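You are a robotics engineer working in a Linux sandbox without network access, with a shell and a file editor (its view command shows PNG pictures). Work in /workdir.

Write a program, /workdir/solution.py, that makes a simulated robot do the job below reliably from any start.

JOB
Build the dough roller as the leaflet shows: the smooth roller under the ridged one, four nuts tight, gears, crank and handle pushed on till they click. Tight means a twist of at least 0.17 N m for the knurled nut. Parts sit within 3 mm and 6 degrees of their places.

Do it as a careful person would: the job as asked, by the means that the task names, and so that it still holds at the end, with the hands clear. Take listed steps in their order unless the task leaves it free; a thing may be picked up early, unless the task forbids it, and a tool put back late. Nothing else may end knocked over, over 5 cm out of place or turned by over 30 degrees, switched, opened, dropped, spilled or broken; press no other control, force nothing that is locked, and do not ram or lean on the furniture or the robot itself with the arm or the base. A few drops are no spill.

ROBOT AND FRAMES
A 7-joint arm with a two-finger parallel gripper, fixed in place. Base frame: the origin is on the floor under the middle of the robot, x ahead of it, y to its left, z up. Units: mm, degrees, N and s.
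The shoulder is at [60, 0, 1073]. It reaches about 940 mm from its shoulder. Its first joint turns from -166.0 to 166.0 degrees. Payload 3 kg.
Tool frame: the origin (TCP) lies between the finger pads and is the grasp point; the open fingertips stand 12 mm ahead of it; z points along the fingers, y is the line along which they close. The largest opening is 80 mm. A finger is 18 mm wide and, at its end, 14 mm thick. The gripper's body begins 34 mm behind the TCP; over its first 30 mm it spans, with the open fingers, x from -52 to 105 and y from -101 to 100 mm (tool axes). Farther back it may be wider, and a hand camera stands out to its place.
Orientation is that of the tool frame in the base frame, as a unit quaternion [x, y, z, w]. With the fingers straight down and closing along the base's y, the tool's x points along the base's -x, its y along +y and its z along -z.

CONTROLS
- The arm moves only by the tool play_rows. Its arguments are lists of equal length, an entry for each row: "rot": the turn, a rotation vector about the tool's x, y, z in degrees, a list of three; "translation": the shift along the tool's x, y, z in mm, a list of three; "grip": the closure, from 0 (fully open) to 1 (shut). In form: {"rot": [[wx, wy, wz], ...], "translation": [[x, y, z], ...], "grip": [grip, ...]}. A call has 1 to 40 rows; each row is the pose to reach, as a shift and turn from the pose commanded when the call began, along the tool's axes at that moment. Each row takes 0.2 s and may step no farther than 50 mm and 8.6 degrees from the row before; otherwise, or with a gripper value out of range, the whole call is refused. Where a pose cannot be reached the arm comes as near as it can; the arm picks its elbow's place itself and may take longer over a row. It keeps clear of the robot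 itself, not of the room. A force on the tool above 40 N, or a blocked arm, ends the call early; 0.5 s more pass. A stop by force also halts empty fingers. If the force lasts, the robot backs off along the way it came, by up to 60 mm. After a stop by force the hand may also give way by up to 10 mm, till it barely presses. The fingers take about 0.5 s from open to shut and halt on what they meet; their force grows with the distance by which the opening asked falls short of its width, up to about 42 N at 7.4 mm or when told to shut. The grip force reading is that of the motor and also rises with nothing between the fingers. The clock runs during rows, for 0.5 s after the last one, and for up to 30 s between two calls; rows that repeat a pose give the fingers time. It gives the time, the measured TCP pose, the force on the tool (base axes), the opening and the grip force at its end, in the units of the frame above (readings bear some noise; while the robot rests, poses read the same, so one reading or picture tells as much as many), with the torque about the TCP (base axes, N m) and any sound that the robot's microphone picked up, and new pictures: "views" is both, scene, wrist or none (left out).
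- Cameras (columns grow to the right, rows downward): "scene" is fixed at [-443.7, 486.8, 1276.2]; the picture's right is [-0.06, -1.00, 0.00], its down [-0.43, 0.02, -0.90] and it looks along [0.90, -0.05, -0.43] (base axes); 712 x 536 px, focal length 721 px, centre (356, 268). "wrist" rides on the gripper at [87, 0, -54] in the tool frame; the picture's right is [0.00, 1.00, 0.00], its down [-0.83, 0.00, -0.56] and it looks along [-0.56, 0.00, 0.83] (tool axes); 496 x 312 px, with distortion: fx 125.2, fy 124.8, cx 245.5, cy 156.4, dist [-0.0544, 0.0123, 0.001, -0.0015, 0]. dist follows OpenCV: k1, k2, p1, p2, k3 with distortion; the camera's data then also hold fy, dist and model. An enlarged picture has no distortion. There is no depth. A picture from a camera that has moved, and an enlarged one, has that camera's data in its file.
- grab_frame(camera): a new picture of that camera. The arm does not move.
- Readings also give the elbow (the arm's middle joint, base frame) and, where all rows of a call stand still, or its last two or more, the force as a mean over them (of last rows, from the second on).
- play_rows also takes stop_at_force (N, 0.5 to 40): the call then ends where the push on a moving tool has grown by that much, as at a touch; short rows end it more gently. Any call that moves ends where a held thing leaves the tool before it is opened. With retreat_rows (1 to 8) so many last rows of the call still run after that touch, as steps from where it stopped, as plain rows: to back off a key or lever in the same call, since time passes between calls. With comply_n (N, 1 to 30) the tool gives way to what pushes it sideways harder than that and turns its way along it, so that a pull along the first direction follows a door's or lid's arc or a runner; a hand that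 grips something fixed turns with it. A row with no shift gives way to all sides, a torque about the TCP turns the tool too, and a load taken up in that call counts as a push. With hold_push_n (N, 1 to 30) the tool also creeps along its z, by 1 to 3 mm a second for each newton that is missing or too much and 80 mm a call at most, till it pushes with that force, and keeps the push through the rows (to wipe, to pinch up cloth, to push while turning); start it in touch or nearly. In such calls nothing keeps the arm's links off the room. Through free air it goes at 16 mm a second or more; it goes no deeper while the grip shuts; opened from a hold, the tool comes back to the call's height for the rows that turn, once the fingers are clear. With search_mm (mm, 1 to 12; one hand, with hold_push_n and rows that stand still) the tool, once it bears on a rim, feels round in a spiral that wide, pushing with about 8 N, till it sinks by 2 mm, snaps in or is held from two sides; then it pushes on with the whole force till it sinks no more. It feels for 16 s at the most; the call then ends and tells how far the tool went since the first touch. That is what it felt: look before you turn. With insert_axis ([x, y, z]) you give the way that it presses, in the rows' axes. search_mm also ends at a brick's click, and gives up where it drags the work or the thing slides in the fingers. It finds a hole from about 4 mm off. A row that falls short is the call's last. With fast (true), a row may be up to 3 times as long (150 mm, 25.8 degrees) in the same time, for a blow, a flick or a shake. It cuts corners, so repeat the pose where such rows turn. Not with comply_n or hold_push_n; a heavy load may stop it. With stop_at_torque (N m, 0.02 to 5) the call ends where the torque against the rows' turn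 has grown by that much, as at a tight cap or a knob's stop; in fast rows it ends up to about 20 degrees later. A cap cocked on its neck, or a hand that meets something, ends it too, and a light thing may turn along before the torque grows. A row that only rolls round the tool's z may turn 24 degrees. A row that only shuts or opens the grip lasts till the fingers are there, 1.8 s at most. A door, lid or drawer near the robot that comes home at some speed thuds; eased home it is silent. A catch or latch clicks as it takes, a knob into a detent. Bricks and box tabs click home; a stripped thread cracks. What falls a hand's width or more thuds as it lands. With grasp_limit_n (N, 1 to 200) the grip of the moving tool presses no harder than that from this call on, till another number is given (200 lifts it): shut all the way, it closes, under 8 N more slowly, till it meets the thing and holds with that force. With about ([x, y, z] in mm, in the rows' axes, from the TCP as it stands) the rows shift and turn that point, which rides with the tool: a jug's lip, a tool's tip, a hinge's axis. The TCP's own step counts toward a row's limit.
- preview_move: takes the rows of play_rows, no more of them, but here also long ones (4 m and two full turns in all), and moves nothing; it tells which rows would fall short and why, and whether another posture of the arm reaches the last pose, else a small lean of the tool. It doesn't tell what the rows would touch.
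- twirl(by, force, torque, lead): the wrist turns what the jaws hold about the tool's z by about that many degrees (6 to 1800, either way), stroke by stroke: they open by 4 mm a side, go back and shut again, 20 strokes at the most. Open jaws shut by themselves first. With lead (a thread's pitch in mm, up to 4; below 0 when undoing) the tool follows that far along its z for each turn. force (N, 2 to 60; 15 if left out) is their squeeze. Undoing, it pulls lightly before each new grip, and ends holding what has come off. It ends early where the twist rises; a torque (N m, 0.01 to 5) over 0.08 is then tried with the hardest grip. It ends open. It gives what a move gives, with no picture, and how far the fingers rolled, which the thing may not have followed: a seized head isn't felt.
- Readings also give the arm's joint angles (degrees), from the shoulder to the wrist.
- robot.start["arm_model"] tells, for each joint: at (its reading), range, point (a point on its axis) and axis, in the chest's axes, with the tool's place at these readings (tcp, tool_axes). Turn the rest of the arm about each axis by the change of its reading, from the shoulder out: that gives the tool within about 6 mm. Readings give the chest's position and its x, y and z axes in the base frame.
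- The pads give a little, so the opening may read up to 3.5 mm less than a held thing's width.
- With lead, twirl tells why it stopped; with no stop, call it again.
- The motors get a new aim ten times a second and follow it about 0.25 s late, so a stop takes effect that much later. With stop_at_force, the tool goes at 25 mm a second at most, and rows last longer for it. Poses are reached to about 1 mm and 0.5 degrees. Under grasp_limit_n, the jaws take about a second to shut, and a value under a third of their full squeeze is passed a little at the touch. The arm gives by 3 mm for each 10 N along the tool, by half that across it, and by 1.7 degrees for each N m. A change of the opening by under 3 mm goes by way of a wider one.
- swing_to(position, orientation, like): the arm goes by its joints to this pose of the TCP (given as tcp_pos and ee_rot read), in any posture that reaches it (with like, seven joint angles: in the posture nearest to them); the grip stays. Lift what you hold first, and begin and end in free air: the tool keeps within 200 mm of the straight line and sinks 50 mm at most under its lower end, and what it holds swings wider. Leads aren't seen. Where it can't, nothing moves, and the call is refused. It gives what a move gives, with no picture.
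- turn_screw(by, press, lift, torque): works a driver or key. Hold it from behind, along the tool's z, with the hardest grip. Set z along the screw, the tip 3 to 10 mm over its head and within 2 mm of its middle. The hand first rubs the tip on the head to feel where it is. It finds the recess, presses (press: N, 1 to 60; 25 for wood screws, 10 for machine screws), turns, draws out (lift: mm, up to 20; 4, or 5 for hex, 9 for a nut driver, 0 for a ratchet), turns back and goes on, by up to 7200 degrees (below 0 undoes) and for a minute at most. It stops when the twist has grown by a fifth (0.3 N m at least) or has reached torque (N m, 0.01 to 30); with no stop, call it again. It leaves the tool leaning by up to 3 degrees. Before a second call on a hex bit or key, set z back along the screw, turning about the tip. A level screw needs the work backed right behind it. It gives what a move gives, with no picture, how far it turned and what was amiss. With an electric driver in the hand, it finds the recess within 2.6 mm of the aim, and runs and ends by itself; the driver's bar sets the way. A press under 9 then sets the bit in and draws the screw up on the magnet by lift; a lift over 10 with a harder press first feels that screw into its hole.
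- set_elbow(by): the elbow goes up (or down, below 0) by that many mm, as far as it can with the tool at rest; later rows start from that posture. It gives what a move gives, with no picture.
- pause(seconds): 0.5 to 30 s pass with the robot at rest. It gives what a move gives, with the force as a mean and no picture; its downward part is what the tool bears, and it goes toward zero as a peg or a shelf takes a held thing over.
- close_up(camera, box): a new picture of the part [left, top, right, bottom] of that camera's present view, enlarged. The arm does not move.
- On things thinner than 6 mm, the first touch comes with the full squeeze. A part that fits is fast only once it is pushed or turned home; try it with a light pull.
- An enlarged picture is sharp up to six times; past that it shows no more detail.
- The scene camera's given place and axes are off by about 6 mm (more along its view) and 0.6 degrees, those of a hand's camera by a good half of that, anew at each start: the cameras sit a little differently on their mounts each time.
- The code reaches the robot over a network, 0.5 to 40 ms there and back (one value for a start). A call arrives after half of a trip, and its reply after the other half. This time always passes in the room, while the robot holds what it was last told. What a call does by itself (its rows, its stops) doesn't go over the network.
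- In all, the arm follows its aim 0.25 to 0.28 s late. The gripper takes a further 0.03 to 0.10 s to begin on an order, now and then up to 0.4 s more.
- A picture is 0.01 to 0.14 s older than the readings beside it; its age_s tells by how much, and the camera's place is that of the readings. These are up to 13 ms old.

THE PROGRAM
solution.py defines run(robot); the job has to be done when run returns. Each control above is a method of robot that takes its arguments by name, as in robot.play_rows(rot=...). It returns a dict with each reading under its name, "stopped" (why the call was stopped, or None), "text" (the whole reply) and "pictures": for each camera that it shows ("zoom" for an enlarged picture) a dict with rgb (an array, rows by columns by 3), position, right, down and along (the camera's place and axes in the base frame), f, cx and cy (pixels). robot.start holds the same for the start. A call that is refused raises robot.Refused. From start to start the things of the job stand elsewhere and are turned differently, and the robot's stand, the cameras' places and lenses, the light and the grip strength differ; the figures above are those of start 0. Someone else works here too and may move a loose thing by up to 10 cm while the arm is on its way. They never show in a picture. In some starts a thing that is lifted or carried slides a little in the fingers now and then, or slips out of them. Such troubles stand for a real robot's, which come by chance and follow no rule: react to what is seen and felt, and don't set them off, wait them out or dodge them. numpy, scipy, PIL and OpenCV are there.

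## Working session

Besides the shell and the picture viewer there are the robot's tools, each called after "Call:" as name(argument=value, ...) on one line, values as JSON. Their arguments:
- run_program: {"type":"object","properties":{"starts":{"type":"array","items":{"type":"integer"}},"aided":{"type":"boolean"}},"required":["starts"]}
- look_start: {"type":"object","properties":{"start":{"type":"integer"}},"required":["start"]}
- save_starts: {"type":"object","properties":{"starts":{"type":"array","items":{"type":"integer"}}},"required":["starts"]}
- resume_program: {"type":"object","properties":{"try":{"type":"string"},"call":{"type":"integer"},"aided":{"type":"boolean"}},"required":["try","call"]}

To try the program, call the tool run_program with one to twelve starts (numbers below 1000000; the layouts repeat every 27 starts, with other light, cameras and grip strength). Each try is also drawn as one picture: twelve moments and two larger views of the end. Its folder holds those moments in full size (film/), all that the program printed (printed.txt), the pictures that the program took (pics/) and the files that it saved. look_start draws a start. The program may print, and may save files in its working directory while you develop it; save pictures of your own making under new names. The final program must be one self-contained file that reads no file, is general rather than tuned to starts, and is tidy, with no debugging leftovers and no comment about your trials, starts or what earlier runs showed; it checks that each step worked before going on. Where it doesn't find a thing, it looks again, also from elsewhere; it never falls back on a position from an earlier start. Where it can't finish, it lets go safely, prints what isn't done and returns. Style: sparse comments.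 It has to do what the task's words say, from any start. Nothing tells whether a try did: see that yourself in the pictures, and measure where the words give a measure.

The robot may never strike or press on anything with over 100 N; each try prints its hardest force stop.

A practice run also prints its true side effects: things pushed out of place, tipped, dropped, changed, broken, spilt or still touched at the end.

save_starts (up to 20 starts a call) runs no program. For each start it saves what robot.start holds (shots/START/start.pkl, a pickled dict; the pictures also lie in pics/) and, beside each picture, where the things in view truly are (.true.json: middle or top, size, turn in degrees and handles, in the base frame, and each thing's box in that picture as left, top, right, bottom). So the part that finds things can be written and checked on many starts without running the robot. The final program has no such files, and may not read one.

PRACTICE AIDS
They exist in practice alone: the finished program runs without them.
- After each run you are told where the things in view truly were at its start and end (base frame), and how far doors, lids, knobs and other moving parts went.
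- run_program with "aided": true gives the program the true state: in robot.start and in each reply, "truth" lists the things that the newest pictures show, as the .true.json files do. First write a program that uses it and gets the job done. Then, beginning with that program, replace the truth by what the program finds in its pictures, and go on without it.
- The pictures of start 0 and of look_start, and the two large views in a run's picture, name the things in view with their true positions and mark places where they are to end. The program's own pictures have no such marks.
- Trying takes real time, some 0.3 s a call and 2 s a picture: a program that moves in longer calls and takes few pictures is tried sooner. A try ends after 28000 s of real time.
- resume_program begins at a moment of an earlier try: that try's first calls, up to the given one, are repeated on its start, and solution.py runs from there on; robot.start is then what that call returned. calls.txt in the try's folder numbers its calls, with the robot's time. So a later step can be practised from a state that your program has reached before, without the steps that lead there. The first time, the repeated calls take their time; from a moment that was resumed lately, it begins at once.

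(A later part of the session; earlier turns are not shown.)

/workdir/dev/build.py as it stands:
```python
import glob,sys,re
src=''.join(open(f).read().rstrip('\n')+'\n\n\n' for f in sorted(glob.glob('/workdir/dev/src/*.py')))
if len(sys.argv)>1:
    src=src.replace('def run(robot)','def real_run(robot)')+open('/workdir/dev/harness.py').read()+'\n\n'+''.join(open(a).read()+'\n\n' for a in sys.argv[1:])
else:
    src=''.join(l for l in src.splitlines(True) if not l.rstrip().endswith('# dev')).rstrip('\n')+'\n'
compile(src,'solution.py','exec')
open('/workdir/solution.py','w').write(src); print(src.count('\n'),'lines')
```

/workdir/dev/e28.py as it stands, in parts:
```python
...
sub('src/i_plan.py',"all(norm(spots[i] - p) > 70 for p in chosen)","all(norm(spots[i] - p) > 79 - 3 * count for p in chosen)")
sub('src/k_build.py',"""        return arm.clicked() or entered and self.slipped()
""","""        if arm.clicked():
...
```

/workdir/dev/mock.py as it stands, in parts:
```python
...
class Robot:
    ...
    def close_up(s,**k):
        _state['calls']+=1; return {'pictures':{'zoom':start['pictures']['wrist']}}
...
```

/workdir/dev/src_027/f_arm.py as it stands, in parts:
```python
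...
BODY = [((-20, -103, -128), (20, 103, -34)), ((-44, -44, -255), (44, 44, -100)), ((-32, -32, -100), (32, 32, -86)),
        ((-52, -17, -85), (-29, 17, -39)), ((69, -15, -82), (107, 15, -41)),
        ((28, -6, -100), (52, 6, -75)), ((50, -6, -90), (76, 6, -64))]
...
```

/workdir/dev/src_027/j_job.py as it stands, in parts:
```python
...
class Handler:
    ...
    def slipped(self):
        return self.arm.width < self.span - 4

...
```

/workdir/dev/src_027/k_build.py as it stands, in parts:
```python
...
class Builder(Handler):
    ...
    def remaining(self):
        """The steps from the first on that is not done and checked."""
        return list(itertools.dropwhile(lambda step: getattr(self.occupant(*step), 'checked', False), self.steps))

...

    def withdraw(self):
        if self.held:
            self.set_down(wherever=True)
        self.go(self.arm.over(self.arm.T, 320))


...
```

View /workdir/runs/027_start116/film.png

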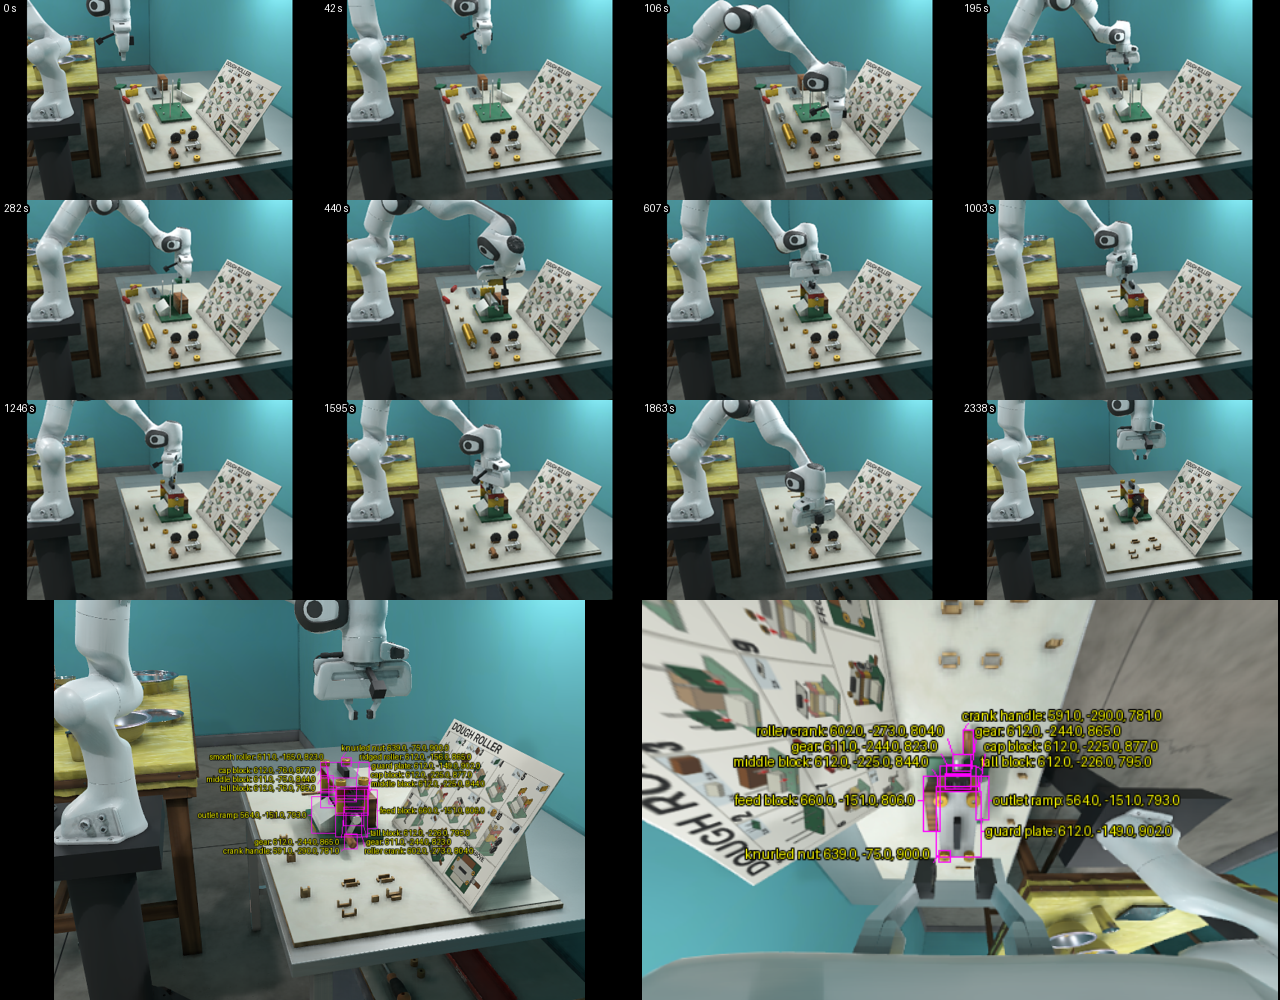

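```bash
cd /workdir/dev; cat x_run.py; sed -n '/^def run/,$p' harness.py; awk '{d=$2-p; p=$2; if (($1>=60&&$1<=82)||($1>=228&&$1<=250)) printf "%s:%s:%.1f ", $1,substr($4,1,5),d}' ../runs/027_start116/calls.txt; echo; sed -n 225,290p src/j_job.py
```

```text
CONFIG = {}


def configure(start):
    DEV.update(CONFIG.get(start, {}))
def run(robot):
    try:
        configure(int(os.getcwd().split('start')[-1]))
        real_run(Recorder(robot))
    except Exception:
        note(traceback.format_exc())
        print(traceback.format_exc()[-300:])


def desc(c):
    if not c: return 'None'
    t = c.tool
    return 'c%.1f tilt%.0f lean(%+.1f %+.1f) spin%.0f z%.0f op%.0f sh%.0f |' % (c.cost, angle(t[:3, 2], -Z), t[0, 2], t[1, 2], spin_of(t), t[2, 3], c.opening, c.short)


def show(view, shape, T, more=()):
    im = cv2.resize(np.ascontiguousarray(view.rgb[..., ::-1]), None, fx=2, fy=2, interpolation=cv2.INTER_CUBIC)
    for shape, T in [(shape, T), *more]:
        for u, v in (seen_edges(view, shape, view.to_camera @ T)[1] + .5) * 2 - .5:
            cv2.circle(im, (int(round(u * 8)), int(round(v * 8))), 12, (255, 0, 255), -1, cv2.LINE_AA, 3)
    cv2.imwrite('v%04d.jpg' % _state['calls'], im)
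    keep('v%04d' % _state['calls'], dict(view=view, T=T, blockers=[(name_of(s), P, g) for s, P, g in view.blockers[1:]]))


def name_of(shape):
    names = {id(BASE): 'BASE', id(EASEL): 'EASEL', **{id(k.shape): k.name for k in KINDS}, **{id(k.cradle): k.name + '/c' for k in KINDS}}
    return names[id(shape)]


def spoil(kind, goal):
    s = DEV.pop('spoil', None) if kind is SMOOTH else None
    return pose(s[:3]) @ pose(goal[:3, 3], turn(Z, s[3])) @ pose(-goal[:3, 3]) @ goal if s else goal


def probe(b, nut):
    if not DEV.get('probe') or not DEV['probe'].pop(0):
        return
    arm = b.arm
    arm.roll(max(0 - arm.q[6], 0))
    arm.grip(0)
    q0, out, ws = arm.q[6], [], []
    for k in range(16):
        arm.roll(-3)
        out.append(arm.twist(5))
        ws.append(arm.width)
    note('PROBE undo', arm.q[6] - q0, np.array(out), np.array(ws))
    arm.grip(34)
    nut.tight = b.bears_twist()
    if not nut.tight:
        raise Trouble('PROBE left it loose')
60:play_:2.1 61:close:0.1 62:play_:2.1 63:play_:1.1 64:play_:1.0 65:play_:1.2 66:play_:1.2 67:play_:2.1 68:play_:4.3 69:play_:2.2 70:close:0.0 71:play_:3.1 72:play_:1.2 73:play_:1.9 74:play_:4.2 75:play_:1.8 76:close:0.0 77:play_:2.3 78:play_:2.1 79:play_:1.3 80:play_:2.0 81:close:0.0 82:play_:7.0 228:play_:1.0 229:play_:6.0 230:play_:1.1 231:play_:4.3 232:play_:1.0 233:play_:6.5 234:play_:0.9 235:play_:4.6 236:play_:1.2 237:close:0.0 238:close:0.1 239:play_:1.2 240:close:0.1 241:close:0.0 242:play_:1.6 243:play_:1.4 244:play_:2.1 245:play_:2.9 246:play_:1.0 247:play_:12.1 248:play_:1.4 249:play_:2.3 250:close:0.0 
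            self.measure_hold()
            if alike(choice.G, self.G):
                break
        goal = choice.T @ self.G
        arm.play(line(arm.T, shifted(goal, 35 * Z), 5) + line(shifted(goal, 35 * Z), shifted(goal, -5 * Z), 5), stop_at_force=6)
        for _ in range(2):
            if arm.T[2, 3] > goal[2, 3] + 6 and not self.slipped():
                note('  early', arm.T[:3, 3] - goal[:3, 3], arm.force)  # dev
                arm.move(raised(goal, arm.T[2, 3] + 3))
                arm.move(shifted(goal, -5 * Z), 3, stop_at_force=6)
        self.check_hold()
        note('set down', thing.kind.name, arm.T[:3, 3] - goal[:3, 3], arm.force, desc(choice))  # dev
        if arm.T[2, 3] > goal[2, 3] + 6 and not wherever:
            self.world.unknown.append(pose((*choice.T[:2, 3], 0)))
            arm.shift(50 * Z, 10)
            raise Trouble('something lies where the %s was to be set down' % thing.kind.name)
        settled = at_rest(thing.kind, choice.T, choice.T[:3, 3] + 100 * Z)
        thing.put(min(settled, key=lambda T: norm(T - choice.T), default=choice.T))
        thing.failed, self.held = [], None
        arm.grip(choice.opening)
        arm.shift(60 * between_fingers(Z, arm.T), 12)

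    def stroke(self, thing, spot, way):
        """Presses the shut fingertips on this spot of a part and draws them along; false if they do not get onto it."""
        arm, points = self.arm, self.world.points(thing)
        sides = [turn(Z, a) @ unit(np.cross(Z, way)) for a in (0, 45, -45, 90, -90, 135, -135, 180)]
        leans = [0 * Z] + [tilt * side for tilt in (20, 35, 50) for side in sides]
        for lean, spin in itertools.product(leans, (90, -90, 0, 180, 45, -45, 135, -135)):
            R = tool_axes(heading(way) + spin, lean)
            tips = np.array([(9 * a, 14 * b, 12) for a, b in SIGNS]) @ R.T
            tool = pose(spot - tips[tips[:, 2] < tips[:, 2].min() + 1].mean(0), R)
            path = np.array([tool, shifted(tool, way), shifted(tool, 40 * Z)])
            _, slack, forearm = arm.kinematics.solve(path)
            if hand_room(points, path, 0, 0).min() > 1.5 and slack.min() > 2 and arm_room(points, forearm).min() > 0:
                note('  stroke', thing.kind.name, spot, way, lean, spin)  # dev
                arm.aim_opening(0)
                self.go(shifted(tool, 25 * Z))
                met = not arm.play(line(arm.T, shifted(tool, 6 * Z), 5) + line(shifted(tool, 6 * Z), shifted(tool, -4 * Z), 1),
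                                   stop_at_force=3)
                note('  on it', arm.T[:3, 3] - tool[:3, 3], arm.force, tail(arm))  # dev
                if met:
                    arm.shift(way, 2, stop_at_force=18, hold_push_n=7, insert_axis=(-Z @ R).tolist())
                    note('  stroked', arm.T[:3, 3] - tool[:3, 3], arm.force, tail(arm))  # dev
                arm.shift(60 * Z, 15)
                arm.grip(45)
                return met
        return False

    def pull_clear(self, thing):
        """Draws a part toward the open and into reach; one on the table only along the board's edge."""
        skin, others = apply(thing.T, thing.shape.skin), cKDTree(self.world.points(thing))
        beside = off_board(thing.middle)

        def merit(d):
            edge = 30 - 5 * abs(off_board(thing.middle + d) - beside) if beside > 0 else 15 - off_board(skin + d).max()
            far = max(norm((thing.middle + d - self.arm.kinematics.shoulder)[:2]) - 740, 0)
            return min(others.query(skin + d)[0].min(), edge, 45) - far

        way = max((50 * turn(Z, a) @ X for a in range(0, 360, 30)), key=lambda d: merit(d / 4) + merit(d / 2) + merit(d))
        front = skin[skin @ unit(way) > (skin @ unit(way)).max() - 14]
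        if not any(self.stroke(thing, part[part[:, 2] > part[:, 2].max() - 1.5].mean(0), way) for part in (skin, front)):
            self.lose(thing, thing.middle, 'cannot be grasped as it lies')
        thing.put(shifted(thing.T, 0.6 * way))
        thing.untouched = False

    def approach(self, plan):
```

```bash
cd /workdir/dev; cat > x_part.py <<'EOF'
def configure(start):
    complete = Builder.complete

    def partial(self):
        if len(self.remaining()) <= 12:
            raise RuntimeError('enough')
        complete(self)
    Builder.complete = partial
EOF
python build.py x_part.py
```

```text
2646 lines
```

Call:
run_program(starts=[116])

```text
start 116: the program ran to its end; ended at 458 s after 261 calls; force stops 0; side effects: none; picture: runs/028_start116/film.png
truly, at the start (base frame, mm): feed block middle [663.0, 240.0, 790.0], turned 88.0 degrees; outlet ramp middle [737.0, 18.0, 777.0], turned 102.0 degrees; tall block middle [762.0, 207.0, 779.0], turned -23.0 degrees; tall block middle [405.0, 336.0, 748.0], turned 174.0 degrees; middle block middle [454.0, 139.0, 773.0], turned -73.0 degrees; middle block middle [505.0, 323.0, 748.0], turned -68.0 degrees; cap block middle [479.0, 234.0, 764.0], turned 152.0 degrees; cap block middle [409.0, 59.0, 764.0], turned -163.0 degrees; smooth roller middle [452.0, -146.0, 774.0], turned 180.0 degrees; ridged roller middle [452.0, -382.0, 774.0], turned 180.0 degrees; guard plate middle [587.0, 140.0, 772.0], turned -90.0 degrees; gear middle [554.0, -426.0, 772.0], turned 180.0 degrees; gear middle [629.0, -426.0, 772.0], turned 180.0 degrees; roller crank middle [601.0, -508.0, 771.0], turned 180.0 degrees; crank handle middle [517.0, -520.0, 767.0], turned 180.0 degrees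; knurled nut middle [510.0, -588.0, 759.0], turned 6.0 degrees
truly, at the end (base frame, mm): feed block middle [660.0, -150.0, 806.0], turned 89.0 degrees; outlet ramp middle [563.0, -150.0, 793.0], turned -90.0 degrees; tall block middle [612.0, -226.0, 795.0], turned 90.0 degrees; tall block middle [612.0, -75.0, 795.0], turned 90.0 degrees; middle block middle [612.0, -75.0, 844.0], turned -90.0 degrees; middle block middle [612.0, -225.0, 844.0], turned -90.0 degrees; cap block middle [479.0, 234.0, 764.0], turned 152.0 degrees; cap block middle [409.0, 59.0, 764.0], turned -163.0 degrees; smooth roller middle [612.0, -166.0, 823.0], turned 180.0 degrees; ridged roller middle [452.0, -382.0, 774.0], turned 180.0 degrees; guard plate middle [587.0, 140.0, 772.0], turned -90.0 degrees; gear middle [554.0, -426.0, 772.0], turned 180.0 degrees; gear middle [629.0, -426.0, 772.0], turned 180.0 degrees; roller crank middle [601.0, -508.0, 771.0], turned 180.0 degrees; crank handle middle [517.0, -520.0, 767.0], turned 180.0 degrees; knurled nut middle [510.0, -588.0, 759.0], turned 6.0 degrees
^^^^^^
  File "solution.py", line 2508, in real_run
    builder.persist(builder.complete)
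    ~~~~~~~~~~~~~~~^^^^^^^^^^^^^^^^^^
  File "solution.py", line 2488, in persist
    return action(*arguments)
  File "solution.py", line 2642, in partial
    raise RuntimeError('enough')
RuntimeError: enough
```

```bash
cd /workdir/dev; cp final_027.py ../solution.py; d=$(ls -d ../runs/028_start116); grep -i -h "^stopped" $d/texts.txt | cut -c1-130 | sed 's/[0-9.]\+/N/g' | sort | uniq -c; grep -n -i -B3 "limit\|40 N\|blocked" $d/texts.txt | cut -c1-220 | head -30
```

```text
      1 stopped in row N: it sank and bears again, or is held from two sides; the commanded pose is now the measured one
      5 stopped in row N: the force on the tool changed by as much as was asked; the commanded pose now lies on the row's line, as far al
      5 stopped in row N: the force on the tool changed by as much as was asked; the commanded pose now lies on the row's line, as far alo
```

```bash
cat > /workdir/solution.py <<'EOF'
def run(robot):
    print(robot.start.get('stopped'), robot.start['tcp_pos'], robot.start['wrist_force'])
EOF
```

```text
(no output)
```

Call:
resume_program(try="027_start116", call=232)

```text
start 116: the program ran to its end; ended at 428 s after 0 calls; force stops 3, the hardest at 40 N; side effects: roller mid1 is still touched; picture: runs/029_start116/film.png
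truly, at the start (base frame, mm): feed block middle [663.0, 240.0, 790.0], turned 88.0 degrees; outlet ramp middle [737.0, 18.0, 777.0], turned 102.0 degrees; tall block middle [762.0, 207.0, 779.0], turned -23.0 degrees; tall block middle [405.0, 336.0, 748.0], turned 174.0 degrees; middle block middle [454.0, 139.0, 773.0], turned -73.0 degrees; middle block middle [505.0, 323.0, 748.0], turned -68.0 degrees; cap block middle [479.0, 234.0, 764.0], turned 152.0 degrees; cap block middle [409.0, 59.0, 764.0], turned -163.0 degrees; smooth roller middle [452.0, -146.0, 774.0], turned 180.0 degrees; ridged roller middle [452.0, -382.0, 774.0], turned 180.0 degrees; guard plate middle [587.0, 140.0, 772.0], turned -90.0 degrees; gear middle [554.0, -426.0, 772.0], turned 180.0 degrees; gear middle [629.0, -426.0, 772.0], turned 180.0 degrees; roller crank middle [601.0, -508.0, 771.0], turned 180.0 degrees; crank handle middle [517.0, -520.0, 767.0], turned 180.0 degrees; knurled nut middle [510.0, -588.0, 759.0], turned 6.0 degrees
truly, at the end (base frame, mm): feed block middle [660.0, -151.0, 806.0], turned 90.0 degrees; outlet ramp middle [564.0, -151.0, 793.0], turned -91.0 degrees; tall block middle [611.0, -76.0, 795.0], turned -90.0 degrees; tall block middle [611.0, -226.0, 795.0], turned 90.0 degrees; middle block middle [611.0, -75.0, 844.0], turned -90.0 degrees; middle block middle [612.0, -225.0, 863.0], turned -90.0 degrees; cap block middle [479.0, 234.0, 764.0], turned 152.0 degrees; cap block middle [409.0, 59.0, 764.0], turned -163.0 degrees; smooth roller middle [612.0, -168.0, 823.0], turned -180.0 degrees; ridged roller middle [452.0, -382.0, 774.0], turned 180.0 degrees; guard plate middle [587.0, 140.0, 772.0], turned -90.0 degrees; gear middle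 [554.0, -426.0, 772.0], turned 180.0 degrees; gear middle [629.0, -426.0, 772.0], turned 180.0 degrees; roller crank middle [601.0, -508.0, 771.0], turned 180.0 degrees; crank handle middle [517.0, -520.0, 767.0], turned 180.0 degrees; knurled nut middle [510.0, -588.0, 759.0], turned 6.0 degrees
stopped in row 3: the force on the tool changed by as much as was asked; the commanded pose now lies on the row's line, as far along as the tool got [612.2, -235.3, 874.3] [-0.1, -1.1, -0.6]
```

```bash
cd /workdir/dev; cp final_027.py ../solution.py; cd ../runs; grep -h -A1 "remedy" 02[3458]_*/log.txt | grep -v "^--" | cut -c1-150 | tail -50; grep -n "raise Trouble\|self.lose(" ../dev/src/*.py | sed 's/.*src.//' | cut -c1-170
```

```text
[199 346 355]   remedy 1 [-0.42  0.48 69.42] [ 0.21  0.21 -1.6 ]
[200 354 364]   at [ 0.09 -0.06 -0.28] 0.94 [ 0.14 -0.54  1.71] the tool went since the first touch: [-0.1, -0.8, -69.7] | stopped in row 3: it sank a
[260 444 417]   remedy 1 [-0.1   0.43 28.15] [0.28 0.99 0.7 ]
[261 449 423]   at [ 0.52 -0.19  0.35] 0.25 [ 0.24 -0.27  3.41] the tool went since the first touch: [0.0, -0.8, -28.1] | stopped in row 3: it sank an
[94 180 237]   remedy 1 [ 0.58 -0.95  8.92] [-0.07 -1.34 -0.6 ]
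[95 182 241]   at [ 0.78 -1.59  0.92] 0.93 [-0.15 -2.22  3.05] the tool went since the first touch: [-0.2, -0.6, -8.1] | stopped in row 3: it sank and
[137 254 282]   remedy 1 [ -1.31  -0.13 124.34] [ 0.71 -0.28 -0.  ]
[138 263 291]   at [-0.51  0.27 44.54] 0.64 [-0.25  0.08 -0.61] the tool went since the first touch: [1.1, -0.5, -79.8]
[262 465 417]   remedy 1 [ 0.41  0.98 39.73] [-0.    0.42 -0.2 ]
[263 486 453]   at [-2.48 -0.06 -2.36] 0.72 [-0.67  0.08  5.6 ] the tool went since the first touch: [-2.3, 0.1, -1.5]
[1272 2266 2806]   remedy 1 [28.52 -0.46  0.71] [ 2.33  0.35 -0.3 ]
[1273 2270 2812]   at [-1.11 -3.34 -0.14] 0.99 [ 3.18 -0.87 -0.95] the tool went since the first touch: [-20.1, 18.1, -0.4] | heard: snap | stopped in
[320 569 480]   remedy 1 [-0.67  0.86 26.81] [ 0.21 -0.35  1.3 ]
[321 574 487]   at [-1.65  0.8  -0.49] 0.57 [ 0.64 -1.57  3.71] the tool went since the first touch: [-0.6, 0.9, -27.5] | stopped in row 3: it sank an
[341 600 504]   remedy 1 [-1.53  0.48 40.45] [-0.42 -0.   -0.4 ]
[342 606 513]   at [-0.24  0.67 -0.85] 0.78 [ 0.18 -0.23  2.78] the tool went since the first touch: [0.9, -0.9, -41.1] | stopped in row 3: it sank an
[179 330 337]   remedy 1 [  0.47  -0.38 124.89] [-0.   -0.85  0.3 ]
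[180 339 347]   at [ 0.43  0.24 44.69] 0.92 [ 0.36  0.04 -0.68] the tool went since the first touch: [0.4, 0.6, -80.3]
[280 489 435]   remedy 1 [-0.59  0.1  27.32] [ 0.43  1.13 -0.9 ]
[281 493 439]   at [-1.03  0.45 -0.88] 0.18 [-0.06 -0.88  3.06] the tool went since the first touch: [-0.1, 0.7, -28.2] | stopped in row 3: it sank an
[76 144 231]   remedy 1 [-0.57 -0.48  8.38] [ 0.42 -1.56 -0.8 ]
[77 161 256]   at [-0.22 -0.57  0.18] 2.66 [ 0.12 -0.74  5.45] the tool went since the first touch: [-0.1, 0.0, -0.7]
[135 259 319]   remedy 1 [ -0.4    0.53 124.12] [-0.7   1.13  1.2 ]
[136 268 329]   at [-0.52  1.25 44.22] 1.53 [ 0.1   0.21 -0.18] the tool went since the first touch: [1.2, 0.6, -79.8]
[316 570 508]   remedy 1 [-0.82  0.28 26.  ] [-0.28  0.14 -0.9 ]
[317 588 536]   at [-1.71 -0.33 -1.29] 0.93 [-0.3  -0.29  5.9 ] the tool went since the first touch: [-1.2, -0.3, -0.3]
[1001 2066 2245]   remedy 1 [27.1  -0.95 -0.37] [ 2.26 -0.   -0.3 ]
[1002 2070 2251]   at [-2.81 -2.96  2.48] 1.62 [3.72 0.09 0.62] the tool went since the first touch: [-22.2, 19.6, 2.6] | heard: snap | stopped in row
[1026 2113 2281]   remedy 1 [ 8.15 -0.2  -0.2 ] [ 1.27  0.84 -1.4 ]
[1027 2116 2285]   at [-1.25 -0.26 -0.89] 0.57 [ 3.61  2.31 -2.51] the tool went since the first touch: [-0.3, 0.9, -0.5] | heard: snap | stopped in r
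[90 177 240]   remedy 1 [-0.03 -0.09  9.14] [ 0.71 -0.   -0.9 ]
[91 179 244]   at [ 0.47 -0.74  0.74] 0.98 [ 0.28 -2.24  3.06] the tool went since the first touch: [0.2, -0.1, -7.7] | stopped in row 3: it sank and 
[155 286 312]   remedy 1 [  0.87  -0.3  124.42] [ 0.92  0.78 -0.  ]
[156 294 321]   at [ 0.22  0.52 44.32] 1.53 [ 0.3 -0.3 -0.6] the tool went since the first touch: [0.0, 1.1, -80.0]
[202 363 365]   remedy 1 [ 0.14  0.43 67.74] [-0.92  0.63 -2.1 ]
[203 386 399]   at [-0.58 -1.07 -1.06] 0.85 [ 0.45 -0.71  4.53] the tool went since the first touch: [-2.0, -0.4, -0.1]
[267 478 454]   remedy 1 [ 0.99  0.29 40.5 ] [0.28 0.85 0.7 ]
[268 484 461]   at [-1.21  0.45 -0.5 ] 0.57 [-0.21 -0.46  3.  ] the tool went since the first touch: [-1.0, 1.7, -41.0] | stopped in row 3: it sank an
[69 131 218]   remedy 1 [-0.66  0.55  8.08] [-0.14  0.42 -0.5 ]
[70 134 222]   at [-0.11 -0.44 -0.12] 0.92 [ 0.71 -2.38  4.21] the tool went since the first touch: [-0.4, -0.9, -8.3] | stopped in row 3: it sank and
[112 204 263]   remedy 1 [ -0.24   1.79 124.06] [0.78 0.35 0.1 ]
[113 214 273]   at [-0.78  0.76 43.86] 1.07 [-0.12 -0.12  0.12] the tool went since the first touch: [-0.7, -0.6, -80.0]
[312 532 473]   remedy 1 [1.37 0.25 3.59] [-0.14  0.14 -2.2 ]
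[313 539 487]   at [ 0.51 -0.46 -1.31] 1.08 [ 0.3  -0.52  5.38] the tool went since the first touch: [-1.5, -0.2, -4.5] | stopped in row 3: it sank an
[110 228 286]   remedy 1 [ 0.16 -0.16  9.62] [ 0.28 -1.13 -0.8 ]
[111 231 290]   at [ 0.51 -0.54  0.52] 0.69 [-0.43 -2.66  3.84] the tool went since the first touch: [-1.0, 0.2, -8.9] | stopped in row 3: it sank and
[132 264 310]   remedy 1 [-0.11  0.53  7.03] [-0.21 -1.06  0.3 ]
[133 267 315]   at [-0.33 -0.27 -1.07] 0.48 [-1.16 -1.8   3.66] the tool went since the first touch: [-0.4, 0.9, -8.2] | stopped in row 3: it sank and
[81 144 100]   remedy 1 [ 0.64 -0.73  3.17] [-0.7 -0.8 -0.2]
[82 150 112]   at [-0.96 -1.93 -0.73] 0.58 [-1.07 -1.48  5.57] the tool went since the first touch: [-1.2, 1.8, -3.4] | stopped in row 3: it sank and 
g_survey.py:38:    raise Trouble('the base was not found')
g_survey.py:78:            raise Trouble('the base could not be measured')
i_plan.py:273:        raise Trouble('there is no place to set the %s down' % thing.kind.name)
j_job.py:100:            raise Trouble('the %s was not found' % kind.name)
j_job.py:105:        raise Trouble('the %s %s' % (thing.kind.name, why))
j_job.py:126:            self.lose(thing, thing.middle, 'is not where it was')
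j_job.py:137:            self.lose(thing, self.arm.T[:3, 3], 'slipped out')
j_job.py:184:            raise Trouble('the arm did not get where it should')
j_job.py:215:        raise Trouble('the fingers did not get hold of the ' + thing.kind.name)
j_job.py:240:            raise Trouble('something lies where the %s was to be set down' % thing.kind.name)
j_job.py:286:            self.lose(thing, thing.middle, 'cannot be grasped as it lies')
j_job.py:339:        raise Trouble('no grasp of the %s suits its place' % kind.name)
k_build.py:58:            raise Trouble('the base is not where it was')
k_build.py:87:                self.lose(handle, handle.middle, 'came loose with the crank')
k_build.py:88:            raise Trouble('the crank has come loose')
k_build.py:182:            self.lose(nut, nut.middle, 'did not stay on its rod')
k_build.py:232:        raise Trouble('a nut did not get tight')
k_build.py:316:        raise Trouble('the %s did not go into its place' % kind.name)
k_build.py:362:            self.lose(thing, thing.middle, 'did not stay in its place')
k_build.py:364:            raise Trouble('the smooth roller does not lie in its notches')
k_build.py:371:            raise Trouble('the %s does not sit in its place' % kind.name)
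```

```bash
cat > /workdir/solution.py <<'EOF'
def run(robot):
    print(robot.start.get('stopped'), robot.start['tcp_pos'], robot.start['ee_rot'], robot.start['wrist_force'], robot.start['joint angles'])
EOF
cd /workdir/runs; for n in 065 071 075 086; do cut -c1-140 027_start116/pics/${n}_*.json; echo; done; sed -n 44,60p 027_start116/calls.txt | tr '\n' ';'; sed -n 216,226p ../dev/src/j_job.py; sed -n 232,275p ../dev/src/i_plan.py
```

```text
{"position": [580.5, -317.3, 887.5], "right": [0.2647, 0.9643, 0.0018], "down": [0.7966, -0.2198, 0.5632], "along": [0.5436, -0.1477, -0.826

{"position": [579.2, -315.3, 867.8], "right": [0.2599, 0.9656, -0.0036], "down": [0.7984, -0.2128, 0.5632], "along": [0.5431, -0.1493, -0.82

{"position": [465.5, -0.9, 868.3], "right": [0.0044, 1.0, 0.0004], "down": [0.8241, -0.0039, 0.5664], "along": [0.5664, -0.0022, -0.8241], "

{"position": [585.5, -320.6, 869.4], "right": [0.0085, 1.0, -0.0004], "down": [0.8284, -0.0068, 0.5602], "along": [0.5601, -0.005, -0.8284],

44 83.0 s close_up;45 85.5 s play_rows;46 87.2 s play_rows;47 87.3 s close_up;48 90.4 s play_rows;49 91.8 s play_rows;50 93.9 s play_rows;51 99.5 s play_rows;52 101.3 s play_rows;53 101.3 s close_up;54 103.8 s play_rows;55 106.1 s play_rows;56 107.5 s play_rows;57 109.4 s play_rows;58 109.4 s close_up;59 113.9 s play_rows;60 116.0 s play_rows;
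    def set_down(self, choice=None, wherever=False):
        """Lowers the held part till it rests, and lets go; the place is chosen anew if the hold does not suit it."""
        arm, thing, planner = self.arm, self.held, self.planner
        for _ in range(3):
            if not choice or not alike(choice.G, self.G):
                choice = (choice and planner.as_held(thing, Seat([choice.T], Z, 27), self.G, self.span)
                          or planner.down_as_held(thing, self.G, self.span) or planner.down_anyhow(thing, self.G, self.span))
            self.go(shifted(choice.T @ self.G, 45 * Z))
            self.measure_hold()
            if alike(choice.G, self.G):
                        for g, pick in self.picks(thing, thing.T, range(len(costs))).items())

    def plan(self, things, fits):
        return (cheapest(self.direct(t, fits) for t in things) or cheapest(self.staged(t, fits) for t in things)
                or cheapest(self.making_room(t, fits) for t in things)
                or cheapest(self.direct(t, fits, 2.0) or self.staged(t, fits, leeway=2.0) for t in things)
                or cheapest(self.staged(t, fits, skew=skew) for t in things if t.kind.axis is None for skew in either(10, 18))
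                or cheapest(self.anyhow(t) for t in things if t.examined))

    def renewed(self, plan):
        """The same plan for the part's newly measured pose, if it still holds."""
        thing, old = plan.thing, plan.pick
        pick = self.choices(thing, Seat([thing.T], thing.way, 27), Grasps([old.G], [old.width], [0]), [True], (15, 7)).get(0)
        if pick and pick.cost < old.cost + 1 and norm(rotvec(inv(pick.tool) @ old.tool)) < 20:
            return Plan(plan.cost, thing, pick, plan.place, plan.final)

    def hemmed_in(self, steps):
        """The loose parts that the growing roller would put out of the fingers' reach."""
        world, later = self.world, World()
        later.base, later.things, later.cradles = world.base, world.built(), world.cradles
        planner = Planner(self.arm, later)
        for i, (kind, step) in enumerate(steps):
            seat = step.on(later.built(CRANK)[0].T if kind is HANDLE else world.base)
            for thing in world.loose(kind) if i and all(k is not kind for k, _ in steps[i + 1:]) else ():
                if not thing.free and norm((thing.middle - world.base[:3, 3])[:2]) < 260:
                    fits = planner.fits(thing, seat)
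                    plan = planner.direct(thing, fits)
                    thing.free = bool(plan) and plan.pick.cost < 4
                    if not thing.free:
                        yield thing, fits
            later.things.append(Thing(kind, seat.poses[0], built=True))

    def down_as_held(self, thing, G, width):
        return cheapest(self.as_held(thing, Seat(group, Z, 27), G, width) for group in self.resting_places(thing, 7, held=True))

    def down_anyhow(self, thing, G, width):
        """A free spot where the part is let go as it hangs under an upright hand."""
        for spot in self.free_spots(thing, False, 1):
            T = pose(spot, tool_axes(heading(spot - self.arm.kinematics.shoulder))) @ inv(G)
            lowest = min(apply(T, thing.shape.corners)[:, 2].min(), -14.0)
            return Choice(0.0, G, width, shifted(T, -lowest * Z), min(width + 15, 80))
        raise Trouble('there is no place to set the %s down' % thing.kind.name)
```

Call:
resume_program(try="027_start116", call=71)

```text
start 116: the program ran to its end; ended at 134 s after 0 calls; force stops 3, the hardest at 40 N; side effects: roller nut3 is still touched; picture: runs/030_start116/film.png
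truly, at the start (base frame, mm): feed block middle [663.0, 240.0, 790.0], turned 88.0 degrees; outlet ramp middle [737.0, 18.0, 777.0], turned 102.0 degrees; tall block middle [762.0, 207.0, 779.0], turned -23.0 degrees; tall block middle [405.0, 336.0, 748.0], turned 174.0 degrees; middle block middle [454.0, 139.0, 773.0], turned -73.0 degrees; middle block middle [505.0, 323.0, 748.0], turned -68.0 degrees; cap block middle [479.0, 234.0, 764.0], turned 152.0 degrees; cap block middle [409.0, 59.0, 764.0], turned -163.0 degrees; smooth roller middle [452.0, -146.0, 774.0], turned 180.0 degrees; ridged roller middle [452.0, -382.0, 774.0], turned 180.0 degrees; guard plate middle [587.0, 140.0, 772.0], turned -90.0 degrees; gear middle [554.0, -426.0, 772.0], turned 180.0 degrees; gear middle [629.0, -426.0, 772.0], turned 180.0 degrees; roller crank middle [601.0, -508.0, 771.0], turned 180.0 degrees; crank handle middle [517.0, -520.0, 767.0], turned 180.0 degrees; knurled nut middle [510.0, -588.0, 759.0], turned 6.0 degrees
truly, at the end (base frame, mm): feed block middle [663.0, 240.0, 790.0], turned 88.0 degrees; outlet ramp middle [737.0, 18.0, 777.0], turned 102.0 degrees; tall block middle [405.0, 336.0, 748.0], turned 174.0 degrees; middle block middle [454.0, 139.0, 773.0], turned -73.0 degrees; middle block middle [505.0, 323.0, 748.0], turned -68.0 degrees; cap block middle [479.0, 234.0, 764.0], turned 152.0 degrees; cap block middle [409.0, 59.0, 764.0], turned -163.0 degrees; smooth roller middle [452.0, -146.0, 774.0], turned 180.0 degrees; ridged roller middle [452.0, -382.0, 774.0], turned 180.0 degrees; guard plate middle [587.0, 140.0, 772.0], turned -90.0 degrees; gear middle [554.0, -426.0, 772.0], turned 180.0 degrees; gear middle [629.0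, -426.0, 772.0], turned 180.0 degrees; roller crank middle [601.0, -508.0, 771.0], turned 180.0 degrees; crank handle middle [517.0, -520.0, 767.0], turned 180.0 degrees; knurled nut middle [510.0, -588.0, 759.0], turned 6.0 degrees; knurled nut middle [593.0, -565.0, 759.0], turned -57.0 degrees
stopped in row 13: the force on the tool changed by as much as was asked; the commanded pose now lies on the row's line, as far along as the tool got [672.1, -321.2, 770.7] [0.0, 1.0, 0.0, -0.002] [-0.9, 0.1, 1.4] [-29.7, 49.1, 2.4, 90.7, -2.9, 40.4, -26.0]
```

```bash
cd /workdir/dev; cp final_027.py ../solution.py
```

```text
(no output)
```

```bash
cat > /workdir/solution.py <<'EOF'
def run(robot):
    print(robot.start.get('stopped'), robot.start['tcp_pos'], robot.start['ee_rot'], robot.start['wrist_force'], robot.start['moment'], robot.start['joint angles'])
    robot.close_up(camera='scene', box=[250, 150, 500, 338])
EOF
```

```text
(no output)
```

Call:
resume_program(try="027_start116", call=62)

```text
start 116: the program ran to its end; ended at 118 s after 1 calls; force stops 1, the hardest at 40 N; side effects: roller nut3 is still touched; picture: runs/031_start116/film.png
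truly, at the start (base frame, mm): feed block middle [663.0, 240.0, 790.0], turned 88.0 degrees; outlet ramp middle [737.0, 18.0, 777.0], turned 102.0 degrees; tall block middle [762.0, 207.0, 779.0], turned -23.0 degrees; tall block middle [405.0, 336.0, 748.0], turned 174.0 degrees; middle block middle [454.0, 139.0, 773.0], turned -73.0 degrees; middle block middle [505.0, 323.0, 748.0], turned -68.0 degrees; cap block middle [479.0, 234.0, 764.0], turned 152.0 degrees; cap block middle [409.0, 59.0, 764.0], turned -163.0 degrees; smooth roller middle [452.0, -146.0, 774.0], turned 180.0 degrees; ridged roller middle [452.0, -382.0, 774.0], turned 180.0 degrees; guard plate middle [587.0, 140.0, 772.0], turned -90.0 degrees; gear middle [554.0, -426.0, 772.0], turned 180.0 degrees; gear middle [629.0, -426.0, 772.0], turned 180.0 degrees; roller crank middle [601.0, -508.0, 771.0], turned 180.0 degrees; crank handle middle [517.0, -520.0, 767.0], turned 180.0 degrees; knurled nut middle [510.0, -588.0, 759.0], turned 6.0 degrees
truly, at the end (base frame, mm): feed block middle [663.0, 240.0, 790.0], turned 88.0 degrees; outlet ramp middle [737.0, 18.0, 777.0], turned 102.0 degrees; tall block middle [762.0, 207.0, 779.0], turned -23.0 degrees; tall block middle [405.0, 336.0, 748.0], turned 174.0 degrees; middle block middle [454.0, 139.0, 773.0], turned -73.0 degrees; middle block middle [505.0, 323.0, 748.0], turned -68.0 degrees; cap block middle [479.0, 234.0, 764.0], turned 152.0 degrees; cap block middle [409.0, 59.0, 764.0], turned -163.0 degrees; smooth roller middle [452.0, -146.0, 774.0], turned 180.0 degrees; ridged roller middle [452.0, -382.0, 774.0], turned 180.0 degrees; guard plate middle [587.0, 140.0, 772.0], turned -90.0 degrees; gear middle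 [554.0, -426.0, 772.0], turned 180.0 degrees; gear middle [629.0, -426.0, 772.0], turned 180.0 degrees; roller crank middle [601.0, -508.0, 771.0], turned 180.0 degrees; crank handle middle [517.0, -520.0, 767.0], turned 180.0 degrees; knurled nut middle [510.0, -588.0, 759.0], turned 6.0 degrees
stopped in row 8: the force on the tool passed its limit at 40 N (the readings are from after the stop); the commanded pose is now the measured one [552.5, 0.3, 793.2] [0.0, 1.0, -0.002, 0.007] [-0.5, 0.0, 0.5] [-0.01, 0.02, -0.01] [-10.8, 22.8, 9.2, 138.1, -11.4, 19.0, 8.4]
```

```bash
cd /workdir/dev; cp final_027.py ../solution.py; python - <<'EOF'
import cv2,glob,numpy as np
f=cv2.imread('/workdir/runs/031_start116/film.png')[600:]
z=cv2.imread(sorted(glob.glob('/workdir/runs/031_start116/pics/*zoom.png'))[-1])
p=cv2.imread('/workdir/runs/027_start116/pics/075_zoom.png')
cv2.imwrite('/workdir/pics/a.jpg',np.vstack([f,np.hstack([cv2.resize(z,(640,480)),cv2.resize(p,(640,480))])]))
EOF
```

```text
(no output)
```

View /workdir/pics/a.jpg

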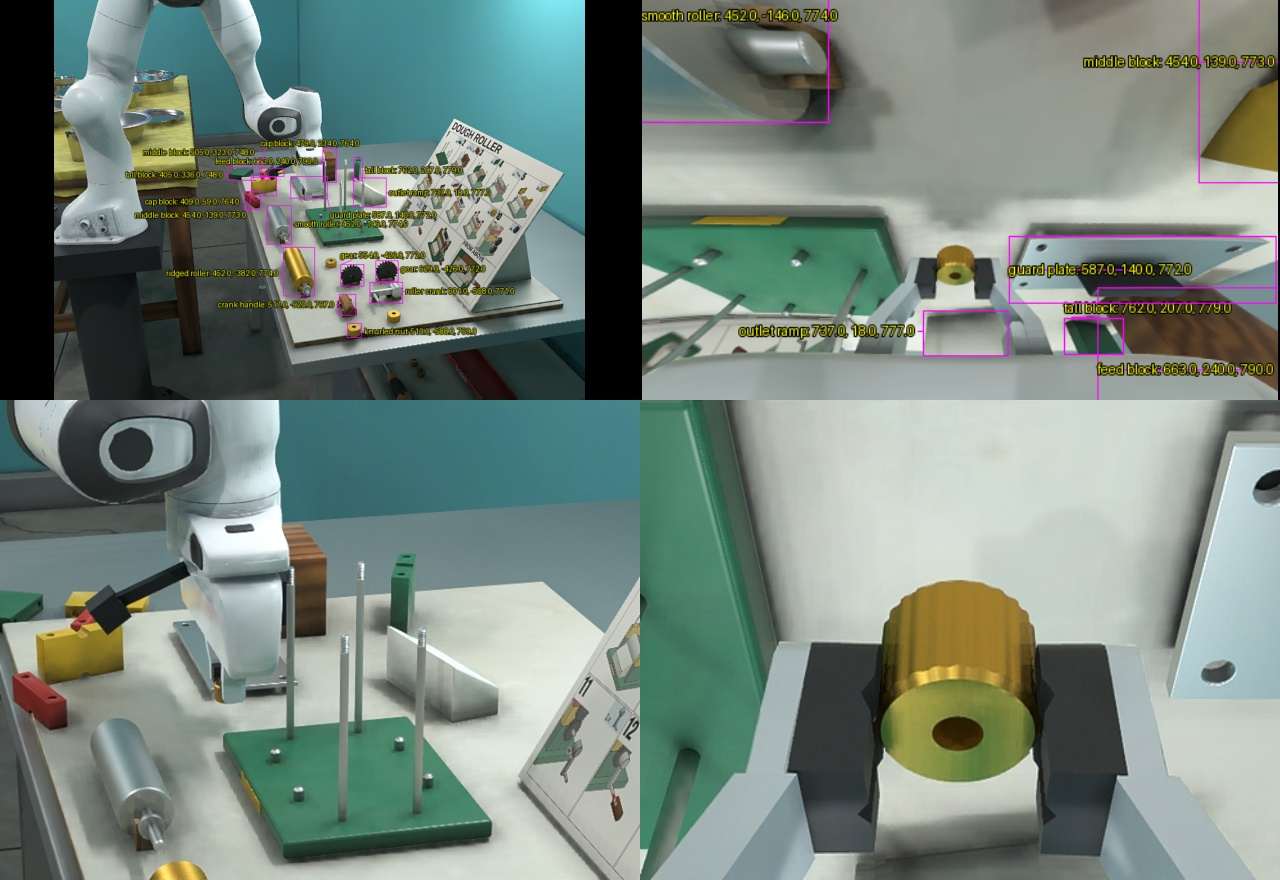

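```bash
cd /workdir/dev; grep -n "BODY\|hand_boxes\|jaw_boxes" src/*.py | cut -c1-170; grep -n -A8 "def jaw_boxes" src/*.py | cut -c1-190; grep -n -A22 "def hand_room" src/*.py | cut -c1-190; nproc; sed -n 1,25p mock.py | cut -c1-160; tail -12 mock.py | cut -c1-160
```

```text
src/f_arm.py:6:BODY = [((-20, -103, -128), (20, 103, -34)), ((-44, -44, -255), (44, 44, -100)), ((-32, -32, -100), (32, 32, -86)),
src/f_arm.py:11:def hand_boxes(opening):
src/f_arm.py:16:    return np.array(fingers + BODY, float)
src/f_arm.py:21:    for lo, hi in hand_boxes(opening)[:5]:
src/h_world.py:63:def jaw_boxes(inner, outer):
src/h_world.py:66:    lo, hi = (np.tile(corner, (len(inner), 1, 1)) for corner in hand_boxes(0).transpose(1, 0, 2))
src/h_world.py:134:    lo, hi = (np.broadcast_to(a, (len(poses),) + a.shape[1:]) for a in jaw_boxes(inner, outer))
src/i_plan.py:31:            lo, hi = jaw_boxes(width, width)
src/j_job.py:165:            lo, hi = jaw_boxes(0, max(arm.width, 80 * (1 - arm.closure)))
src/h_world.py:63:def jaw_boxes(inner, outer):
src/h_world.py-64-    """The hand's boxes, with the fingers anywhere between two openings."""
src/h_world.py-65-    inner, outer = np.broadcast_arrays(np.atleast_1d(inner) / 2, np.atleast_1d(outer) / 2)
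src/h_world.py-66-    lo, hi = (np.tile(corner, (len(inner), 1, 1)) for corner in hand_boxes(0).transpose(1, 0, 2))
src/h_world.py-67-    lo[:, [0, 2], 1] += inner[:, None]
src/h_world.py-68-    hi[:, [0, 2], 1] += outer[:, None]
src/h_world.py-69-    lo[:, [1, 3], 1] -= outer[:, None]
src/h_world.py-70-    hi[:, [1, 3], 1] -= inner[:, None]
src/h_world.py-71-    return lo, hi
src/h_world.py:132:def hand_room(points, poses, inner, outer):
src/h_world.py-133-    """The hand's least distance from the points and the work surface."""
src/h_world.py-134-    lo, hi = (np.broadcast_to(a, (len(poses),) + a.shape[1:]) for a in jaw_boxes(inner, outer))
src/h_world.py-135-    corners = box_corners(poses, lo, hi)
src/h_world.py-136-    room = (corners[..., 2] - floor_at(corners)).min(1) + 0.5
src/h_world.py-137-    for part in (slice(0, 4), slice(4, None)):
src/h_world.py-138-        i = np.flatnonzero(room > 0)
src/h_world.py-139-        room[i] = np.minimum(room[i], gaps(points, poses[i], lo[i, part], hi[i, part]))
src/h_world.py-140-    return room
src/h_world.py-141-
src/h_world.py-142-
src/h_world.py-143-def load_room(points, poses, shape):
src/h_world.py-144-    """The least distance of a carried shape at these poses from the points."""
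src/h_world.py-145-    return gaps(points, poses, np.array([h.min(0) for h in shape.hulls]), np.array([h.max(0) for h in shape.hulls]))
src/h_world.py-146-
src/h_world.py-147-
src/h_world.py-148-def arm_room(points, forearm):
src/h_world.py-149-    """The least distance of the wrist and forearm from the points and the work surface."""
src/h_world.py-150-    high = points[points[:, 2] > 30][::3]
src/h_world.py-151-    return np.minimum(cKDTree(high).query(forearm)[0], forearm[..., 2]).min(1) - 75
src/h_world.py-152-
src/h_world.py-153-
src/h_world.py-154-def at_rest(kind, T, eye):
2
import sys,pickle,time,glob,traceback
from lib import *
import lib
G_=vars(lib)
run_name=sys.argv[1]; verbose=len(sys.argv)>2
s=int(run_name.split('start')[-1])
start=pickle.load(open(f'/workdir/shots/{s}/start.pkl','rb'))
things=pickle.load(open(f'/tmp/things_{run_name}.pkl','rb'))
d=pickle.load(open(f'/workdir/runs/{run_name}/survey.pkl','rb')); frame=d.get('kit',d.get('frame'))
_state={'calls':0,'time':0.0}
def _fmt(a):
    if isinstance(a,(float,np.floating)): return '%.2f'%a
    if isinstance(a,(tuple,list)): return '('+' '.join(map(_fmt,a))+')'
    return str(a)
def note(*a):
    if verbose or a[0] in('hemmed','TROUBLE','swing','elbow','COLLIDE','SLOW') or (a[0]=='plan' and not a[2]): print('[%d %.0f]'%(_state['calls'],_state['time']
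def desc(c):
    if not c: return 'None'
    t=c.tool
    return 'c%.1f tilt%.0f lean(%+.1f %+.1f) spin%.0f z%.0f op%.0f sh%.0f |'%(c.cost,angle(t[:3,2],-Z),t[0,2],t[1,2],spin_of(t),t[2,3],c.opening,c.short)
G_.update(_state=_state,note=note,desc=desc,show=lambda *a:None,tail=lambda a:'',DEV={'variant':0,'skip':()},dev_steps=lambda s:s,spoil=lambda k,g:g,probe=lambd
class Refused(Exception): pass
class Robot:
    Refused=Refused
    def __init__(s):
        before(self,*a)
        try: return f(self,*a,**k)
        finally:
            if after: after()
    setattr(cls,name,g)
def b1(self,thing,choice): R.next=choice.width-0.7; R.target=thing
wrap_method(Handler,'pick',b1)
def b2(self,seat,goal,*a): R.stop=(goal,seat.way)
def a2(): R.stop=None
wrap_method(Builder,'start_nut',lambda self,goal:setattr(R,'stop',(shifted(goal,THREAD*Z),Z)),a2); wrap_method(Builder,'click_on',b2,a2)
wrap_method(Builder,'__init__',lambda self,r:setattr(R,'b',self))
t=time.time(); lib.run(R); print(run_name,'calls',_state['calls'],'time %.0f'%_state['time'],'real %.0f'%(time.time()-t),'built',len(R.b.world.built()))
```

```bash
cd /workdir/dev; ls /tmp/things_* | sed 's/.*things_//;s/.pkl//' | tr '\n' ' '; head -6 lib.py | cut -c1-160; grep -n "^PLATE\|ROD_TOP" src/c_parts.py | head -3; L=$(ls /tmp/things_* | sed 's/.*things_//;s/.pkl//' | head -4); echo $L | tr ' ' '\n' | xargs -P2 -I{} sh -c 'python mock.py {} v > /tmp/m_old_{}.txt 2>&1'; python - <<'EOF'
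def sub(f,a,b):
    s=open(f).read(); assert s.count(a)==1,(f,a,s.count(a)); open(f,'w').write(s.replace(a,b))
sub('src/f_arm.py','''        ((-52, -17, -85), (-29, 17, -39)), ((69''','''        ((-34, -90, -160), (34, -40, -120)), ((-52, -17, -85), (-29, 17, -39)), ((69''')
sub('src/j_job.py','''            if arm.T[2, 3] > goal[2, 3] + 6 and not self.slipped():''','''            if arm.T[2, 3] > goal[2, 3] + 6 and not self.slipped() and 'passed its limit' not in arm.text:''')
sub('src/k_build.py','''                    raise

    def withdraw''','''                    raise
                print('Trying again: %s.' % trouble)

    def withdraw''')
EOF
echo $L | tr ' ' '\n' | xargs -P2 -I{} sh -c 'python mock.py {} v > /tmp/m_new_{}.txt 2>&1'; for l in $L; do tail -qn1 /tmp/m_old_$l.txt /tmp/m_new_$l.txt; diff <(grep "] plan\|TROUBLE" /tmp/m_old_$l.txt | cut -d']' -f2-) <(grep "] plan\|TROUBLE" /tmp/m_new_$l.txt| cut -d']' -f2-) | cut -c1-190 | head -14; done
```

```text
007_start0 007_start1 007_start5 007_start8 008_start14 008_start19 008_start2 008_start3 008_start6 008_start9 014_start0 014_start1 014_start3 014_start5 014_start6 014_start7 014_start8 016_start11 016_start12 016_start4 016_start7 import glob,os
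for _f in sorted(glob.glob('/workdir/dev/src/*.py')):
    exec(compile(open(_f).read(),_f,'exec'))
from ld import *
np.set_printoptions(precision=2,suppress=True,linewidth=170)
def draw(view,items,sc=2,crop=None):
4:PLATE = 16.0
5:ROD_X, ROD_Y, ROD_TOP = 75.0, 27.0, 155.0
16:        s.tube((x, y, PLATE), (x, y, ROD_TOP - 1), 3, ends=(False, False), inset=8).ring((x, y, ROD_TOP), Z, 2.0, weight=0.6)
NameError: name 'name_of' is not defined
NameError: name 'name_of' is not defined
007_start1 calls 577 time 979 real 68 built 19
007_start1 calls 577 time 981 real 70 built 19
007_start5 calls 578 time 948 real 53 built 19
007_start5 calls 578 time 951 real 55 built 19
007_start8 calls 550 time 882 real 31 built 19
007_start8 calls 550 time 883 real 33 built 19
```

```bash
cd /workdir/dev; tail -4 /tmp/m_new_007_start0.txt | cut -c1-200; python build.py; cp -r src src_032; cp ../solution.py final_032.py; diff final_027.py final_032.py; md5sum ../solution.py
```

```text
  File "/workdir/dev/src/j_job.py", line 72, in examine
    keep('exam%d' % _state['calls'], dict(views=views, close=close, T=thing.T, kind=kind.name, bodies=[(name_of(s), T) for s, T in world.bodies(thing)]))  # dev
                                                                                                        ^^^^^^^
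NameError: name 'name_of' is not defined
2458 lines
807c807
<         ((-52, -17, -85), (-29, 17, -39)), ((69, -15, -82), (107, 15, -41)),
---
>         ((-34, -90, -160), (34, -40, -120)), ((-52, -17, -85), (-29, 17, -39)), ((69, -15, -82), (107, 15, -41)),
1952c1952
<             if arm.T[2, 3] > goal[2, 3] + 6 and not self.slipped():
---
>             if arm.T[2, 3] > goal[2, 3] + 6 and not self.slipped() and 'passed its limit' not in arm.text:
2434a2435
>                 print('Trying again: %s.' % trouble)
b0963c5c408f1119abfa74e889f95b2c  ../solution.py
```

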